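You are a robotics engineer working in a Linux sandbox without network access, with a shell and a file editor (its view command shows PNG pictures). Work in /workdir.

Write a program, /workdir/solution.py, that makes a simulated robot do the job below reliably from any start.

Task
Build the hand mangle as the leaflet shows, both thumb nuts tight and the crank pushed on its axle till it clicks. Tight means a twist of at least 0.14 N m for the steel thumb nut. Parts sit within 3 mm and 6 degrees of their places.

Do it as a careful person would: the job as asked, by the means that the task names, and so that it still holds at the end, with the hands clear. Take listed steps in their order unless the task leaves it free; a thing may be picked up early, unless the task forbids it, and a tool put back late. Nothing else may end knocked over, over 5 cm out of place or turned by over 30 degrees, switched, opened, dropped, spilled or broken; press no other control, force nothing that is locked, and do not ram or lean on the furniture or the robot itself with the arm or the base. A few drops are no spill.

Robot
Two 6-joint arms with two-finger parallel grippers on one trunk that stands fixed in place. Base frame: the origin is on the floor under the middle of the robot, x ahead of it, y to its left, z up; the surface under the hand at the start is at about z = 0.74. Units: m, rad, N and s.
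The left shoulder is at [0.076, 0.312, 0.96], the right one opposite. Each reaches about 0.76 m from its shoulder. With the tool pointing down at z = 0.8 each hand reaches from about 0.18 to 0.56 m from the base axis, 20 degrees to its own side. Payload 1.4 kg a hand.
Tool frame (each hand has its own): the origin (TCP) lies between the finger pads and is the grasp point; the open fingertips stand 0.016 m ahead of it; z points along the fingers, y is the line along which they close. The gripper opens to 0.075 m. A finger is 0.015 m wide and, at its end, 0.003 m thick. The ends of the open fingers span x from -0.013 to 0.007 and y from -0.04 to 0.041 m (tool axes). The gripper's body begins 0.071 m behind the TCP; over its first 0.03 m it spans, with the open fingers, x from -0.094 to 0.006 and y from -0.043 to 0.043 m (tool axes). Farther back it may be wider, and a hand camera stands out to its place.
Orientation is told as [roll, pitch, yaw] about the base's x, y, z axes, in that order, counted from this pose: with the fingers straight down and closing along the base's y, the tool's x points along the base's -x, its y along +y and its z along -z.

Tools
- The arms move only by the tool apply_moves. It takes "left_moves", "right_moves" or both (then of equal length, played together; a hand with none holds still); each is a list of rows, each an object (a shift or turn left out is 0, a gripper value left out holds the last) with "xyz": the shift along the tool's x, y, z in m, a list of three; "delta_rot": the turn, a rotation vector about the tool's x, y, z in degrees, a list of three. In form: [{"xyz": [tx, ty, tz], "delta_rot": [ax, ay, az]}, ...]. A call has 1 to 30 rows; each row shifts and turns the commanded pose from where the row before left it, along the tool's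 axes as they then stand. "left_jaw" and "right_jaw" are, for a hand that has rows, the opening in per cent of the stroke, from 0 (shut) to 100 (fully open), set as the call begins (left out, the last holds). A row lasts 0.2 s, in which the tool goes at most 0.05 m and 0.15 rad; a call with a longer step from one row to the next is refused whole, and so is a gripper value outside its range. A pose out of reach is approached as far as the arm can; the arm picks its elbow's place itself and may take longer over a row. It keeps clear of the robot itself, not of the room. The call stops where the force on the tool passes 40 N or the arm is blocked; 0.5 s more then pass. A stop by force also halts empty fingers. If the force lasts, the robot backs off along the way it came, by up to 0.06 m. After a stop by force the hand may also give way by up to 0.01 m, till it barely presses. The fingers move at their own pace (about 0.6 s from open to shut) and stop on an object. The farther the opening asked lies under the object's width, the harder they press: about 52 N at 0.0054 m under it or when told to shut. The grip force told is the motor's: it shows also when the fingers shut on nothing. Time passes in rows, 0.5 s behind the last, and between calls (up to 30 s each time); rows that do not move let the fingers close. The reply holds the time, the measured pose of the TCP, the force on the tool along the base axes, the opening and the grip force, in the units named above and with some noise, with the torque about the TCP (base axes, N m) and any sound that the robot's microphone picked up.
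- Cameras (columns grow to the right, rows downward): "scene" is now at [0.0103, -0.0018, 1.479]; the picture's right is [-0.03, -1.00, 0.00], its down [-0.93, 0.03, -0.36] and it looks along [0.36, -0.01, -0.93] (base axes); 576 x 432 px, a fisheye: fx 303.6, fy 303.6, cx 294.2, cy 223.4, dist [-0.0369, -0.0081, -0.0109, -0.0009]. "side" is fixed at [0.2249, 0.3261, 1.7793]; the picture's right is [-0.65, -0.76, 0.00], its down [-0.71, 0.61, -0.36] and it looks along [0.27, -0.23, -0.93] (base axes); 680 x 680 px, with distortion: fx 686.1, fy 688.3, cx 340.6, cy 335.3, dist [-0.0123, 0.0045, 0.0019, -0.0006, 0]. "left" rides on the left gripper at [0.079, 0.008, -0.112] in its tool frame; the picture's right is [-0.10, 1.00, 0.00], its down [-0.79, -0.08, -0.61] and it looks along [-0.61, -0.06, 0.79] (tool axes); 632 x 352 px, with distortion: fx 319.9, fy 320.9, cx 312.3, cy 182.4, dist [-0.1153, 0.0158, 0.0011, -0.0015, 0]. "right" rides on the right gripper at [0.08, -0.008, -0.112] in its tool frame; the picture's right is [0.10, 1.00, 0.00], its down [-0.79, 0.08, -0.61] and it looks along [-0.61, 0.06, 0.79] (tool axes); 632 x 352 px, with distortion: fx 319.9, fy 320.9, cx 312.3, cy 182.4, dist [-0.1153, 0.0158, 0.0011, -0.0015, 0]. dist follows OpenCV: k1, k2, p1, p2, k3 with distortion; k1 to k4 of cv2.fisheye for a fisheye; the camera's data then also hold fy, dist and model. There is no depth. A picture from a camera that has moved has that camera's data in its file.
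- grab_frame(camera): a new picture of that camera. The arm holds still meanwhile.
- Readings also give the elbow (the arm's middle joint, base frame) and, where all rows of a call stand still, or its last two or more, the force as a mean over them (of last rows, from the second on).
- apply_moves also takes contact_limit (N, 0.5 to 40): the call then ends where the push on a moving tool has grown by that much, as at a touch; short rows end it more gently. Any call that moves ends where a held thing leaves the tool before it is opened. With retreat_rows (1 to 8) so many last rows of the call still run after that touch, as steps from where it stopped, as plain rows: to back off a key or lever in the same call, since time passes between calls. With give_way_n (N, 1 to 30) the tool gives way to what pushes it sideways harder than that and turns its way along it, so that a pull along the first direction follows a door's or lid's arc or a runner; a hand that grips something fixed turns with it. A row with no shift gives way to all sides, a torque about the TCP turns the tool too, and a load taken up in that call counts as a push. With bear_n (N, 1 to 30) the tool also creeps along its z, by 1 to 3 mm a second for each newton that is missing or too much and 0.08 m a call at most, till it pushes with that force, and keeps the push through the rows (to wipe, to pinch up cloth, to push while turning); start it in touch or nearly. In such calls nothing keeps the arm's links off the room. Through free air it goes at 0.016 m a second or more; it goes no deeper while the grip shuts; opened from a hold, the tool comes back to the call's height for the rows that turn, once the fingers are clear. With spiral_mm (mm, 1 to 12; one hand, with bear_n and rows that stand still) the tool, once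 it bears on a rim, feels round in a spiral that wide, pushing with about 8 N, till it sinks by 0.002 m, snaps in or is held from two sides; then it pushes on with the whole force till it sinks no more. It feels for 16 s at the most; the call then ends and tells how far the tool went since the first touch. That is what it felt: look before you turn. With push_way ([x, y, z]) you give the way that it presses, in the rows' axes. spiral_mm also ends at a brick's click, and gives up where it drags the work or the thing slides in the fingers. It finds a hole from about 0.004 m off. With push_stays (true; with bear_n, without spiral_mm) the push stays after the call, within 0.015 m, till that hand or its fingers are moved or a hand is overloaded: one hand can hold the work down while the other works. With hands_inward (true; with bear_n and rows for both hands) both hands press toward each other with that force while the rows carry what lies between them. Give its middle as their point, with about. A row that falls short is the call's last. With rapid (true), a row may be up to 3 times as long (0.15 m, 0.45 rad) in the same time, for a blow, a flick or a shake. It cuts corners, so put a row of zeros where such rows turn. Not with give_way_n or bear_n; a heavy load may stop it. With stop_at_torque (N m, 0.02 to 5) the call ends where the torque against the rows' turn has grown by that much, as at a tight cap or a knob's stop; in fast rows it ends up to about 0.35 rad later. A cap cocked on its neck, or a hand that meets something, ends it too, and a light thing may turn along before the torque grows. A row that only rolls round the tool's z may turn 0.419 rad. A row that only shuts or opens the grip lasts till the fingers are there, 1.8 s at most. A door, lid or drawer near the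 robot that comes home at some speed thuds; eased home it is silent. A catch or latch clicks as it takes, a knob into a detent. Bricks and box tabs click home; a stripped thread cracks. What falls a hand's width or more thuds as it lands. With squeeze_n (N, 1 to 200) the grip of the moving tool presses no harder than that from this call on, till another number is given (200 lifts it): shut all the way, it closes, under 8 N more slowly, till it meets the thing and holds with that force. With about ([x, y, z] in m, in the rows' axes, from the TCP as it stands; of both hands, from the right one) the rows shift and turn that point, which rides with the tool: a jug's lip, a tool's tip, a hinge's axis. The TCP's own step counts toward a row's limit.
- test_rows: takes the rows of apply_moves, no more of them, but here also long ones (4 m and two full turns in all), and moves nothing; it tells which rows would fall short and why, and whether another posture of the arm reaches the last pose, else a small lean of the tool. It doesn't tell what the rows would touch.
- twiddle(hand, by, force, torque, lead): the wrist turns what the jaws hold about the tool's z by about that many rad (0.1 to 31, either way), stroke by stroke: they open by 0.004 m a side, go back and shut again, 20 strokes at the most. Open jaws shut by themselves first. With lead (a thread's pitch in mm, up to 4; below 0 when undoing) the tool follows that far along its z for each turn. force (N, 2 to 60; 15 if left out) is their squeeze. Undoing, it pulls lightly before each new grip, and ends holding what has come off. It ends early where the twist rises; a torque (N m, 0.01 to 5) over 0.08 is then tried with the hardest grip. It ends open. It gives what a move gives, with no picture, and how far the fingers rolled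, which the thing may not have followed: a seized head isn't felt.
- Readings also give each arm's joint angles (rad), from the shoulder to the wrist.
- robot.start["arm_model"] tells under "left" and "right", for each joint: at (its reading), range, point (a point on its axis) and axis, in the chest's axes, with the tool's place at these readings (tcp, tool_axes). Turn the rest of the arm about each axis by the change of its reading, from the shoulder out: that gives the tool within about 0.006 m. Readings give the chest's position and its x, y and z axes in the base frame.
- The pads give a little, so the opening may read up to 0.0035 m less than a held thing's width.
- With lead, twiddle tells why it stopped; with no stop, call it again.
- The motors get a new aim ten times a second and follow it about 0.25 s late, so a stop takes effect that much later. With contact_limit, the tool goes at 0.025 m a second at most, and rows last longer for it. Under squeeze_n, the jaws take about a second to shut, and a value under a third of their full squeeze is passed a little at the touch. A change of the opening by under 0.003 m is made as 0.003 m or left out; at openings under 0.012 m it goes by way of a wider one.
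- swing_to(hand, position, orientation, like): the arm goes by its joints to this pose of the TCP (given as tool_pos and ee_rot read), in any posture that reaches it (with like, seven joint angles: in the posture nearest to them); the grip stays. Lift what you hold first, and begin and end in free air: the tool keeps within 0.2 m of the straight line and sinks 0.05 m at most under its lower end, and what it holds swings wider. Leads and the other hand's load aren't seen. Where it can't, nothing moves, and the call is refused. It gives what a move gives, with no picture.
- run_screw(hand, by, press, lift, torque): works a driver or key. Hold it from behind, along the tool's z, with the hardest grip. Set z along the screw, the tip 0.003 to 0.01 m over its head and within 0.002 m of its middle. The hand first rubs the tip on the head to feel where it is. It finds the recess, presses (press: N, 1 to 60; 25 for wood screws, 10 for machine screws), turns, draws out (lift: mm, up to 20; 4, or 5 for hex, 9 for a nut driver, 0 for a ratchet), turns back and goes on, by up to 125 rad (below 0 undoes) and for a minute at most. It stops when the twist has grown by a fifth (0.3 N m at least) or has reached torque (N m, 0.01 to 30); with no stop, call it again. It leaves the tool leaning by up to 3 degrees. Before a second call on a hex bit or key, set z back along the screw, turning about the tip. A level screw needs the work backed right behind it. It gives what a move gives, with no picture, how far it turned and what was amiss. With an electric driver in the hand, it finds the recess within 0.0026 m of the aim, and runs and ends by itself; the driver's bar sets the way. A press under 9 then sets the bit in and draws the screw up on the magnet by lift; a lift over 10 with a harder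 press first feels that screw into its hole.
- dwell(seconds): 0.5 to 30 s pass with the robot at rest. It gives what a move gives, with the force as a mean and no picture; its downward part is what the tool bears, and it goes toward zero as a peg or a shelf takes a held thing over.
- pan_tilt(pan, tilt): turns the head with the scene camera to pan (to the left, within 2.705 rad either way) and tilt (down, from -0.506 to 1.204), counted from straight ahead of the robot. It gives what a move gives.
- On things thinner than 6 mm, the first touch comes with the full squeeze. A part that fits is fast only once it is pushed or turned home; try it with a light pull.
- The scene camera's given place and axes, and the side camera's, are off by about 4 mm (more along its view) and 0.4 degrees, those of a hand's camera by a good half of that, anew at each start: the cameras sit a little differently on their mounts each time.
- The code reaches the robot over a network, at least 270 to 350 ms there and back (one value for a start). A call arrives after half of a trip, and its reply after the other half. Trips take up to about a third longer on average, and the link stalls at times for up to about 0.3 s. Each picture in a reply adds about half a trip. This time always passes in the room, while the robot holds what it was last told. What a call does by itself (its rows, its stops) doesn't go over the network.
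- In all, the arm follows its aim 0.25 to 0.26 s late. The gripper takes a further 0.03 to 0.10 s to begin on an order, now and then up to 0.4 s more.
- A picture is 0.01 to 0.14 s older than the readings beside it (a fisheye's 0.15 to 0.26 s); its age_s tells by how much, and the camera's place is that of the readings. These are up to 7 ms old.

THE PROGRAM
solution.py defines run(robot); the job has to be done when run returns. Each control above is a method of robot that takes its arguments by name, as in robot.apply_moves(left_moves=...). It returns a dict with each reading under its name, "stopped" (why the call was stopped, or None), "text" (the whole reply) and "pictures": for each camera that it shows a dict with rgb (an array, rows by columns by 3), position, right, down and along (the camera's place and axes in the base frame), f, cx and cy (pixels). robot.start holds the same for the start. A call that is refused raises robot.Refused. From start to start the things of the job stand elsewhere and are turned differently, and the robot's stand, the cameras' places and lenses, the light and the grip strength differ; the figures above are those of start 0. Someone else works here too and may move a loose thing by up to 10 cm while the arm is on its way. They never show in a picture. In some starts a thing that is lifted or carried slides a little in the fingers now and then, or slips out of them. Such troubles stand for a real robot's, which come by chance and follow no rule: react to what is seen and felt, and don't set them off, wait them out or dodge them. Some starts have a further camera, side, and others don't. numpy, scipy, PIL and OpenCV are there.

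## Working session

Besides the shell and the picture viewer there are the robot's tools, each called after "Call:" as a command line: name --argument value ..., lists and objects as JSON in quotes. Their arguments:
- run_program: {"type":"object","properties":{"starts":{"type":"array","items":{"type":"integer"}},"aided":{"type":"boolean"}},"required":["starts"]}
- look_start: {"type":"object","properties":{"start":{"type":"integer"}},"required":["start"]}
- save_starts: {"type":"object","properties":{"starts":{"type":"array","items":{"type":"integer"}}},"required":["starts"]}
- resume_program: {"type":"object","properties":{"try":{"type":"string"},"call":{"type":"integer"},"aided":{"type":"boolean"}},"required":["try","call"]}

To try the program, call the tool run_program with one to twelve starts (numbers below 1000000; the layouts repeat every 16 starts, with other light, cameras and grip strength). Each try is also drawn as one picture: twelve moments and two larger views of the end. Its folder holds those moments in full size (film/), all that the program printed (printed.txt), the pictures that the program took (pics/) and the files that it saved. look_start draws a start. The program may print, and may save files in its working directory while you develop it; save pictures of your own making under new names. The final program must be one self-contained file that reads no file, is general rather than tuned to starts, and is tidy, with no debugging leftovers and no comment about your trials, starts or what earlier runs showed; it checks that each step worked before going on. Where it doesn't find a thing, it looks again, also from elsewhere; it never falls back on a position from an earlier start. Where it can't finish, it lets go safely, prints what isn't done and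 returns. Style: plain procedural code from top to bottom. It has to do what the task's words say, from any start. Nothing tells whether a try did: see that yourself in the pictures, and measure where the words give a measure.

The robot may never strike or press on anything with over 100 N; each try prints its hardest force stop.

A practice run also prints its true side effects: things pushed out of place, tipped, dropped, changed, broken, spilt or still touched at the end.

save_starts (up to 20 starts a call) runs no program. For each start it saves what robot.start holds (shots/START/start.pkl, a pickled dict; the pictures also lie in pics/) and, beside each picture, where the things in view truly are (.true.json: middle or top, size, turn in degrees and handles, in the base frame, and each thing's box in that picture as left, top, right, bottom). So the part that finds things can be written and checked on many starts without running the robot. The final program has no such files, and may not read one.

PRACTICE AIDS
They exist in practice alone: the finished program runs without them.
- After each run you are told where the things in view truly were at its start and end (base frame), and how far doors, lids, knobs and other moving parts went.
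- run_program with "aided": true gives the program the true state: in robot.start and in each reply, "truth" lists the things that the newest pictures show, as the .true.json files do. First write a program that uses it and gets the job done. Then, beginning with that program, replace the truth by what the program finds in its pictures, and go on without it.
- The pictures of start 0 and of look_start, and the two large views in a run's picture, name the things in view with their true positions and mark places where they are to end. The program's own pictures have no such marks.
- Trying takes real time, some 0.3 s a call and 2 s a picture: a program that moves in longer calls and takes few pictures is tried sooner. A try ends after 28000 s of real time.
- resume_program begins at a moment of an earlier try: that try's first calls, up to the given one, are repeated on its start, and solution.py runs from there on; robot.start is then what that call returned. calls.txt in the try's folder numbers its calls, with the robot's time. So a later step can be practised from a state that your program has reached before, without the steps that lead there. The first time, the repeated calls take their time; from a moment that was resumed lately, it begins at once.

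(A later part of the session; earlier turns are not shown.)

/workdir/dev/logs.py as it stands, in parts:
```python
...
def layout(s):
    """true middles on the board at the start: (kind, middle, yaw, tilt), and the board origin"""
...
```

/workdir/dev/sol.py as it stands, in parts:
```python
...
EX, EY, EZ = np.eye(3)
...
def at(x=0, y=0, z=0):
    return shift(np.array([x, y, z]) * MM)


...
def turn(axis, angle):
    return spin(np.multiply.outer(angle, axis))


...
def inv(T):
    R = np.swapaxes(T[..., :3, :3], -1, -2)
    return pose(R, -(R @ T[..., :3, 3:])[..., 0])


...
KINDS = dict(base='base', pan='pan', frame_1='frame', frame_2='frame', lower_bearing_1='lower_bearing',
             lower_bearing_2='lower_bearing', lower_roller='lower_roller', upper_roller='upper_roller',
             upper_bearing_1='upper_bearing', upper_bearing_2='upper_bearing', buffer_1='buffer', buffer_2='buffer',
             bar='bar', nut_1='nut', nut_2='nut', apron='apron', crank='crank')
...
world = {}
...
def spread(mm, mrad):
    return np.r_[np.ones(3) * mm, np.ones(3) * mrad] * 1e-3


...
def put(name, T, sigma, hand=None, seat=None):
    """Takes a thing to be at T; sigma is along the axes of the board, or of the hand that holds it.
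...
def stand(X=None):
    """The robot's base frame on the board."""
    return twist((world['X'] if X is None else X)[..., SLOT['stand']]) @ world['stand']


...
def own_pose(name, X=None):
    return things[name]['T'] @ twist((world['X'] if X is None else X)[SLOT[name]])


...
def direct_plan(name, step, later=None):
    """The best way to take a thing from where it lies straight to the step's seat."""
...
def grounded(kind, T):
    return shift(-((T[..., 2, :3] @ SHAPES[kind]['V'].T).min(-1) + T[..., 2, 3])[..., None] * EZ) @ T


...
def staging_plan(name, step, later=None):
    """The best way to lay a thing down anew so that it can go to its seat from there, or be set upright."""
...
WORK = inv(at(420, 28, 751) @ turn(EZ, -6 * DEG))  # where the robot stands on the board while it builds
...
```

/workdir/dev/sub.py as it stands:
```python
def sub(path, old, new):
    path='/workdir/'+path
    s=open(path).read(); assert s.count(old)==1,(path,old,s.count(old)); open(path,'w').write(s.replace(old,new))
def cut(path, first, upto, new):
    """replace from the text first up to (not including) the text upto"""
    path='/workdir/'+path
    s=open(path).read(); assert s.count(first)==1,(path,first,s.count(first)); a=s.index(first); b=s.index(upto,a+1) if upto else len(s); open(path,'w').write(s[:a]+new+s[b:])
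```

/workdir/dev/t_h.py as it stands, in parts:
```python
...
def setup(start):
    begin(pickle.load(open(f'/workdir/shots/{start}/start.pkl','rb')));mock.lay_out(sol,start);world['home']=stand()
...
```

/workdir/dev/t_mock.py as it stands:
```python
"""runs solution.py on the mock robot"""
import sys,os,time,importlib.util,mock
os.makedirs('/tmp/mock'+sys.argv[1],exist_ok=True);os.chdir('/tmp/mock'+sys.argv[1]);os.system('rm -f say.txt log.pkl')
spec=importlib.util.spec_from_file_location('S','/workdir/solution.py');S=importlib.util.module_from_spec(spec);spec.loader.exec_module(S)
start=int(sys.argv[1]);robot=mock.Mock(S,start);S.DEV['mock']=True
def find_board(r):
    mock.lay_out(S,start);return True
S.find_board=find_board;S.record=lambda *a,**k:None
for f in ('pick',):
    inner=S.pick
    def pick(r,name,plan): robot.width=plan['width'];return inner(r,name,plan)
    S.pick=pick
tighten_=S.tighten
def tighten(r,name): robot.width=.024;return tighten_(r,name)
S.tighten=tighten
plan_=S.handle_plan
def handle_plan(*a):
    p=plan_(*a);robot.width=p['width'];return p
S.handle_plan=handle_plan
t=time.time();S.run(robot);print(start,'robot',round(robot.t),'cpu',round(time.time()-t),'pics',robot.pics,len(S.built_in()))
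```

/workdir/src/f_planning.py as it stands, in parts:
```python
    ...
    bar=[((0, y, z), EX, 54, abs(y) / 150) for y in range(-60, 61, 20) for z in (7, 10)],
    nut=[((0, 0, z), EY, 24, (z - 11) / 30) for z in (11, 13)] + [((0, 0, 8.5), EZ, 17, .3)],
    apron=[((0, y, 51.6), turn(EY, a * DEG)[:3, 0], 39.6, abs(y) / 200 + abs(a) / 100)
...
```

```bash
cd /workdir/dev && (timeout 560 python3 t_mock.py 1 > /tmp/m1.txt 2>&1 &  timeout 560 python3 t_mock.py 6 > /tmp/m6.txt 2>&1; wait); tail -5 /tmp/m1.txt /tmp/m6.txt; grep -v -E "haul|vantage|MARK|retrace|pick True" /tmp/mock1/say.txt | cut -c1-150 | tail -90
```

```text
[282 610s] PLAN 7 upper_bearing_1 left score 1.04 w 26 drop 0.007 lean 0 0
[286 625s]  poke left [ 0.1 10.5 -1.1] [ 0.  -8.7 -5. ]
[289 631s]  room 1.0 None
[305 663s]  lined [0. 0. 0.] [-0.6  0.  22.1] 0.6 [0.75, 0.66] None
[308 671s]  slid in -3.1 [-8.9 -0.4 -3.1] 9.1
[308 671s]  sink -10.1 [-8.9 -0.4 -3.1] 9.1
[313 675s]  RELEASE upper_bearing_1 True 1.5 None
[313 675s] PLAN 8 upper_bearing_2 right score 1.05 w 26 drop 0.007 lean 0 0
[317 687s]  poke right [  0.6 -10.   -0.1] [ 4.9  8.1 -3.3]
[320 693s]  room -1.0 None
[337 729s]  lined [0. 0. 0.] [-0.8 -0.1 22.3] 0.9 [0.75, 0.65] None
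[340 737s]  slid in -3.7 [-9.1 -0.6 -3.7] 9.3
[340 737s]  sink -10.7 [-9.1 -0.6 -3.7] 9.3
[345 741s]  RELEASE upper_bearing_2 True 2.0 None
[345 741s] PLAN 9 buffer_2 left score 1.20 w 20 drop 0.0 lean 0 0
[361 780s]  lined [0. 0. 0.] [-0.2 -0.1 15.1] 0.3 [0.64, 0.85] None
[363 785s]  sink -2.1 [-0.3  0.2 -2.1] 0.4
[370 791s]  RELEASE buffer_2 True 1.8 None
[370 791s] PLAN 10 buffer_1 right score 1.17 w 20 drop 0.0 lean 0 0
[385 827s]  lined [0. 0. 0.] [-0.3 -0.1 14.3] 0.3 [0.64, 0.87] None
[387 832s]  sink -1.7 [-0.1 -0.1 -1.7] 0.1
[394 838s]  RELEASE buffer_1 True 2.2 None
[394 838s] PLAN 11 bar right score 1.28 w 54 drop 0.0 lean 20 20
[409 875s]  lined [0. 0. 0.] [-0.1  0.  31.1] 0.2 [0.2, 0.59] None
[411 879s]  sink -1.0 [-0.2  0.1 -1. ] 0.2
[416 884s]  RELEASE bar True 0.7 None
[416 884s] PLAN 12 nut_2 left score 1.18 w 24 drop 0.006500000000000001 lean 10 10
[432 925s]  lined [0. 0. 0.] [-0.1 -0.1 17.1] 0.1 [0.72, 0.8] None
[433 927s]  sink -1.0 [-0.1 -0.   5.5] 0.1
[435 937s]  wind -1 roll 1.87 [-2.3  1.9  6.7]
[436 944s]  wind 1 roll -1.87 [-3.2 -4.3 -0.6]
[440 948s]  RELEASE nut_2 True 1.4 None
[440 948s] PLAN 13 nut_1 right score 1.17 w 24 drop 0.006500000000000001 lean 10 10
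[455 985s]  lined [0. 0. 0.] [-0.5  0.4 16.2] 0.7 [0.7, 0.86] None
[456 988s]  sink -0.8 [-0.5  0.4  5.7] 0.7
[458 997s]  wind -1 roll -1.88 [-3.8 -0.7  7.6]
[459 1004s]  wind 1 roll 1.85 [ 2.7 -5.9  0.7]
[463 1009s]  RELEASE nut_1 True 1.1 None
[472 1036s]  stroke 0 3.81 False tq [0 0 0] F [0 0 0] o 24.0 h -7.5 None
[478 1055s]  stroke 0 3.81 False tq [0 0 0] F [0 0 0] o 24.0 h -7.5 None
[484 1075s]  stroke 0 3.81 False tq [0 0 0] F [0 0 0] o 24.0 h -7.5 None
[491 1094s]  stroke 0 3.82 False tq [0 0 0] F [0 0 0] o 24.0 h -7.3 None
[497 1114s]  stroke 0 3.81 False tq [0 0 0] F [0 0 0] o 24.0 h -7.3 None
[503 1133s]  stroke 0 3.82 False tq [0 0 0] F [0 0 0] o 24.0 h -7.3 None
[510 1153s]  stroke 0 3.82 False tq [0 0 0] F [0 0 0] o 24.0 h -7.2 None
[516 1172s]  stroke 0 3.82 False tq [0 0 0] F [0 0 0] o 24.0 h -7.2 None
[520 1189s] STOPPED apply_moves the torque grew
[522 1192s]  stroke 0 3.82 True tq [0 0 0] F [0 0 0] o 24.0 h -7.2 None
[526 1205s] STOPPED apply_moves the torque grew
[528 1208s]  stroke 1 0.33 True tq [0 0 0] F [0 0 0] o 24.0 h -7.1 None
[532 1213s] TIGHTEN nut_1 True None None
[542 1245s]  stroke 0 3.82 False tq [0 0 0] F [0 0 0] o 24.0 h -8.9 None
[548 1264s]  stroke 0 3.82 False tq [0 0 0] F [0 0 0] o 24.0 h -8.9 None
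[554 1284s]  stroke 0 3.82 False tq [0 0 0] F [0 0 0] o 24.0 h -8.9 None
[561 1303s]  stroke 0 3.82 False tq [0 0 0] F [0 0 0] o 24.0 h -8.8 None
[567 1323s]  stroke 0 3.82 False tq [0 0 0] F [0 0 0] o 24.0 h -8.8 None
[573 1342s]  stroke 0 3.82 False tq [0 0 0] F [0 0 0] o 24.0 h -8.8 None
[580 1362s]  stroke 0 3.82 False tq [0 0 0] F [0 0 0] o 24.0 h -8.7 None
[586 1381s]  stroke 0 3.82 False tq [0 0 0] F [0 0 0] o 24.0 h -8.7 None
[592 1401s]  stroke 0 3.82 False tq [0 0 0] F [0 0 0] o 24.0 h -8.7 None
[597 1418s] STOPPED apply_moves the torque grew
[599 1421s]  stroke 0 3.82 True tq [0 0 0] F [0 0 0] o 24.0 h -8.5 None
[602 1434s] STOPPED apply_moves the torque grew
[604 1437s]  stroke 1 0.33 True tq [0 0 0] F [0 0 0] o 24.0 h -8.5 None
[608 1441s] TIGHTEN nut_2 True None None
[618 1470s]  stroke 1 0.33 False tq [0 0 0] F [0 0 0] o 24.0 h -7.0 None
[621 1484s] STOPPED apply_moves the torque grew
[623 1487s]  stroke 0 3.81 True tq [0 0 0] F [0 0 0] o 24.0 h -7.0 None
[626 1499s] STOPPED apply_moves the torque grew
[628 1502s]  stroke 1 0.33 True tq [0 0 0] F [0 0 0] o 24.0 h -7.0 None
[632 1507s] TIGHTEN nut_1 True None None
[640 1533s] STOPPED apply_moves the torque grew
[642 1536s]  stroke 1 0.33 True tq [0 0 0] F [0 0 0] o 24.0 h -8.4 None
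[646 1541s] TIGHTEN nut_2 True None None
[646 1541s] PLAN 14 apron left score 1.02 w 40 drop 0.0 lean 49 49
[661 1577s]  lined [0. 0. 0.] [-0.   0.2 20.1] 0.2 [0.85, 0.61] None
[663 1581s]  sink -1.0 [ 0.1  0.1 -1. ] 0.1
[668 1587s]  RELEASE apron True 0.5 None
[668 1587s] PLAN 15 crank right score 0.63 w 7 drop 0.005 lean 10 70
[683 1628s]  lined [0. 0. 0.] [ -0.6 -27.   -0.2] 0.7 [0.87, 0.0] None
[685 1632s]  sink -1.0 [-0. -4.  0.] 0.0
[690 1638s]  RELEASE crank True 1.9 None
[694 1654s]  poke left [ 0.2 10.3 -1. ] [ 0.  -9.4 -3.4]
[697 1663s]  poke right [-0.4 -8.8 -0.1] [ 3.4  9.2 -1.7]
[698 1665s]  push [-17.8 103.7  82.    0.    0.    0. ] [  -4.  -141.3   97.1    0.     0.     0. ]
[699 1667s]  push [-17.7 101.7  82.    0.    0.    0. ] [  -6.4 -136.3   98.1    0.     0.     0. ]
[700 1669s] HEARD a snap
[700 1669s]  push [-17.7  99.7  81.9   0.    0.    0. ] [ -10.7 -126.7  100.     0.     0.     0. ]
[704 1675s] PRESS True
[731 1732s] DRAG True 4.368292228406103 [584.7 -26.6 751.5  -0.9  -2.3   4.5] [0. 0. 0.]tail: option used in invalid context -- 5
```

```bash
cd /workdir/dev && cat /tmp/m1.txt /tmp/m6.txt | tail -8; grep -E "STAGE|laid|Stopped|TROUBLE|does not|freed|putting|REFUSED|come_to|False" /tmp/mock6/say.txt /tmp/mock1/say.txt | grep -v stroke | cut -c10-220 | head -40
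```

```text
The mangle is built.
1 robot 1741 cpu 179 pics 174 16
The mangle is built.
6 robot 1900 cpu 184 pics 187 16
6/say.txt:[28 51s] STAGE apron [  -8.5 -208.5   27.7] up [ 0. -0.  1.] ('right', 5.2, array([  -8., -170.,    0.]), array([0., 0., 1.]), 20, 20)
6/say.txt:[42 77s]  laid [  -8.  -170.1   27.8] None
6/say.txt:[42 77s] STAGE lower_bearing_2 [-247.6   47.3    9.1] up [-0.  0.  1.] ('left', 6.6, array([-200.,  214.,    0.]), array([0., 0., 1.]), 10, 10)
6/say.txt:[57 112s]  laid [-199.8  214.2    9.4] None
6/say.txt:[57 112s] STAGE nut_1 [-187.3 -399.7    1.1] up [-1.  0.  0.] ('right', 5.4, array([-195.8, -322.6,   12. ]), array([-1.,  0.,  0.]), 0, 0)
6/say.txt:[72 144s]  laid [-199.9 -329.9   12. ] None
6/say.txt:[72 144s] STAGE nut_1 [-199.9 -329.9   12. ] up [-1. -0. -0.] ('right', 6.4, array([-203. , -324.8,    4.2]), array([-0.7,  0. ,  0.7]), 30, 15)
6/say.txt:[86 174s]  laid [-199.9 -329.8   10.3] None
6/say.txt:[86 174s] STAGE nut_1 [-199.9 -329.8   10.3] up [-0.7  0.   0.7] ('right', 5.4, array([-200., -266.,    0.]), array([0., 0., 1.]), 25, 20)
6/say.txt:[100 203s]  laid [-200.  -265.9    8.5] None
6/say.txt:[100 203s] STAGE buffer_1 [-261.8 -235.9   -2.8] up [-0.  0.  1.] ('right', 6.3, array([-200., -170.,    0.]), array([0., 0., 1.]), 10, 10)
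6/say.txt:[114 229s]  laid [-200.2 -170.1    8. ] None
6/say.txt:[352 743s] STAGE upper_bearing_2 [-130.2   37.1   14.8] up [ 0. -0.  1.] ('left', 6.4, array([-136.,  182.,    0.]), array([0., 0., 1.]), 10, 10)
6/say.txt:[367 776s]  laid [-136.3  182.    13.9] None
6/say.txt:[469 986s] STAGE nut_1 [-199.5 -265.5    7.8] up [0. 0. 1.] ('right', 6.4, array([-168., -138.,    0.]), array([0., 0., 1.]), 10, 10)
6/say.txt:[484 1020s]  laid [-167.9 -138.     8.5] None
1/say.txt:[28 50s] STAGE upper_bearing_2 [-247.9 -125.1   14. ] up [ 0. -0.  1.] ('right', 6.5, array([-200., -266.,    0.]), array([0., 0., 1.]), 0, 0)
1/say.txt:[42 81s]  laid [-200.2 -266.2   13.9] None
1/say.txt:[42 81s] STAGE lower_bearing_1 [-261.7  119.1    5. ] up [-0.7 -0.   0.7] ('left', 6.5, array([-136.,  182.,    0.]), array([0., 0., 1.]), 22, 20)
1/say.txt:[57 117s]  laid [-135.6  182.     9.4] None
1/say.txt:[57 117s] STAGE buffer_2 [  58.7 -404.7   -3. ] up [-0. -0.  1.] ('right', 6.0, array([-200.,  150.,    0.]), array([0., 0., 1.]), 40, 40)
1/say.txt:[73 157s]  laid [-199.9  149.7    8. ] None
```

```bash
cd /workdir/dev && cat > t_s.py <<'EOF'
from t_h import *
setup(6);later=stand()@inv(WORK)
put('apron',at(-104,-170)@turn(EZ,1),spread(1,1))
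cases=[('nut_1',13,np.pi/2,(-200,-330)),('nut_1',13,np.pi,(-120,100)),('nut_1',13,np.pi/4,(-230,120)),('buffer_1',10,np.pi/2,(-235,-100)),('upper_bearing_1',8,np.pi/2,(-150,150)),('lower_bearing_1',4,np.pi,(-150,150))]
keep={n:(own_pose(n)) for n in things}
for name,step,tip,(x,y) in cases:
 for yaw in (0,1.57,3.5):
  world['staged'].clear()
  put(name,grounded(KINDS[name],at(x,y)@turn(EZ,yaw)@turn(EY,tip)),spread(1,1))
  out=[]
  for k in range(5):
    t=time.time();p=staging_plan(name,step,later)
    if not p: out.append('none');break
    out.append('%s%.1f up %.1f (%.0fs)'%(p['hand'][0],p['score'],p['rest'][2,2],time.time()-t));world['staged'].append(p['label'])
    put(name,p['rest'],spread(1,1))
    if direct_plan(name,step,later)['score']>.45:break
  print(name,round(tip,1),yaw,out,flush=True)
 put(name,keep[name],spread(1,1))
EOF
timeout 500 python3 t_s.py
```

```text
nut_1 1.6 0 ['r6.4 up 0.7 (2s)', 'r5.5 up 0.0 (2s)', 'r6.5 up 1.0 (2s)']
nut_1 1.6 1.57 ['r6.4 up 0.7 (2s)', 'r5.5 up 0.0 (1s)', 'r6.5 up 1.0 (2s)']
nut_1 1.6 3.5 ['r6.4 up 0.7 (2s)', 'r5.6 up 0.0 (2s)', 'r6.5 up 1.0 (2s)']
nut_1 3.1 0 ['none']
nut_1 3.1 1.57 ['none']
nut_1 3.1 3.5 ['none']
nut_1 0.8 0 ['r6.0 up 1.0 (2s)']
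nut_1 0.8 1.57 ['l6.8 up 1.0 (2s)']
nut_1 0.8 3.5 ['l6.8 up 1.0 (2s)']
buffer_1 1.6 0 ['l5.8 up 1.0 (2s)']
buffer_1 1.6 1.57 ['r5.8 up 0.0 (1s)', 'r6.3 up 1.0 (2s)']
buffer_1 1.6 3.5 ['r5.9 up 0.0 (2s)', 'r6.3 up 1.0 (2s)']
upper_bearing_1 1.6 0 ['l6.1 up 0.0 (2s)']
upper_bearing_1 1.6 1.57 ['l6.1 up 0.0 (3s)']
upper_bearing_1 1.6 3.5 ['l6.1 up -0.0 (2s)', 'l6.6 up 1.0 (2s)']
lower_bearing_1 3.1 0 ['l4.7 up 0.0 (3s)', 'r6.2 up 1.0 (2s)']
lower_bearing_1 3.1 1.57 ['r4.9 up 0.0 (3s)', 'l5.8 up 1.0 (3s)']
lower_bearing_1 3.1 3.5 ['l4.6 up -1.0 (3s)', 'l4.4 up 0.0 (3s)', 'r6.0 up -0.0 (2s)', 'r5.1 up 1.0 (2s)']
```

```bash
cd /workdir/dev && PYTHONPATH=. python3 - <<'EOF'
from sub import *
sub('src/f_planning.py', "nut=[((0, 0, z), EY, 24, (z - 11) / 30) for z in (11, 13)] + [((0, 0, 8.5), EZ, 17, .3)],", "nut=[((0, 0, z), EY, 24, abs(z - 11) / 20) for z in (8, 11, 13)] + [((0, 0, 8.5), EZ, 17, .3)],")
EOF
cd /workdir && ./mk dev/harness.py dev/x_second.py && cd dev && sed -i 's/^cases=.*/cases=[("nut_1",13,np.pi,(-120,100)),("nut_1",12,np.pi,(-150,-150))]/' t_s.py && timeout 500 python3 t_s.py; python3 - <<'EOF'
import logs
for s in range(16):
    L,o=logs.layout(s)
    print(s,[(k[:7],int(p[0]*1e3),int(p[1]*1e3),int(t)) for k,p,y,t in L if abs(t)>5 or k in('apron',)])
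EOF
```

```text
2869 solution.py
nut_1 3.1 0 ['r3.7 up 0.0 (1s)', 'l6.4 up 0.7 (2s)']
nut_1 3.1 1.57 ['r3.7 up 0.0 (1s)', 'l6.4 up 0.7 (2s)']
nut_1 3.1 3.5 ['r3.7 up 0.0 (1s)', 'l6.4 up 0.7 (2s)']
nut_1 3.1 0 ['none']
nut_1 3.1 1.57 ['none']
nut_1 3.1 3.5 ['none']
0 [('lower_r', -64, 340, 90), ('upper_r', -75, 276, 90), ('apron', 0, -255, 0), ('nut', -130, -396, 53), ('crank', -136, -240, 90)]
1 [('lower_b', -261, 119, 42), ('lower_r', -64, 340, 90), ('upper_r', -75, 277, 90), ('apron', -3, -203, 0), ('crank', -136, -240, 90)]
2 [('lower_b', -260, 173, 40), ('upper_b', -265, -12, 29), ('upper_b', -262, -62, 34), ('lower_r', -64, 340, 90), ('upper_r', -75, 277, 90), ('apron', 0, -255, 0), ('nut', -266, -280, 90), ('crank', -136, -240, 90)]
3 [('buffer', -278, -168, 180), ('lower_r', -64, 340, 90), ('upper_r', -75, 276, 90), ('apron', 97, -312, 0), ('crank', -136, -240, 90)]
4 [('lower_b', -260, 87, 39), ('lower_r', -64, 340, 90), ('upper_r', -75, 277, 90), ('apron', 79, -236, 0), ('crank', -136, -240, 90)]
5 [('lower_r', -64, 340, 90), ('upper_r', -75, 276, 90), ('apron', 0, -255, 0), ('nut', -260, -124, 54), ('nut', -265, -187, 90), ('crank', -136, -240, 90)]
6 [('lower_r', -64, 341, 90), ('upper_r', -75, 277, 90), ('apron', -8, -209, 0), ('nut', -188, -399, 90), ('crank', -136, -240, 90)]
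7 [('lower_r', -64, 340, 90), ('upper_r', -75, 276, 90), ('apron', 0, -255, 0), ('crank', -136, -240, 90)]
8 [('upper_b', -262, 262, 34), ('lower_r', -64, 340, 90), ('upper_r', -75, 276, 90), ('apron', 29, -195, 0), ('crank', -136, -240, 90)]
9 [('upper_b', -258, 160, 50), ('lower_r', -64, 340, 90), ('upper_r', -75, 276, 90), ('apron', 0, -255, 0), ('crank', -136, -240, 90)]
10 [('buffer', -264, -91, 82), ('lower_r', -64, 340, 90), ('upper_r', -75, 276, 90), ('apron', 0, -255, 0), ('nut', -262, -286, 45), ('crank', -136, -240, 90)]
11 [('upper_b', -268, 173, 29), ('lower_r', -64, 340, 90), ('upper_r', -75, 277, 90), ('apron', 0, -255, 0), ('nut', -263, -293, 45), ('crank', -136, -240, 90)]
12 [('upper_b', -263, 56, 34), ('buffer', -172, -400, 82), ('lower_r', -64, 340, 90), ('upper_r', -75, 276, 90), ('apron', 0, -255, 0), ('crank', -136, -240, 90)]
13 [('upper_b', -262, 46, 34), ('lower_r', -64, 340, 90), ('upper_r', -75, 276, 90), ('apron', 0, -255, 0), ('crank', -136, -240, 90)]
14 [('lower_b', -268, 117, 27), ('upper_b', -261, 262, 34), ('lower_r', -64, 340, 90), ('upper_r', -75, 277, 90), ('apron', -13, -184, 0), ('nut', -264, -119, 45), ('crank', -136, -240, 90)]
15 [('lower_b', -259, 268, 44), ('buffer', -270, -287, 98), ('lower_r', -64, 340, 90), ('upper_r', -75, 276, 90), ('apron', 0, -255, 0), ('crank', -136, -240, 90)]
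```

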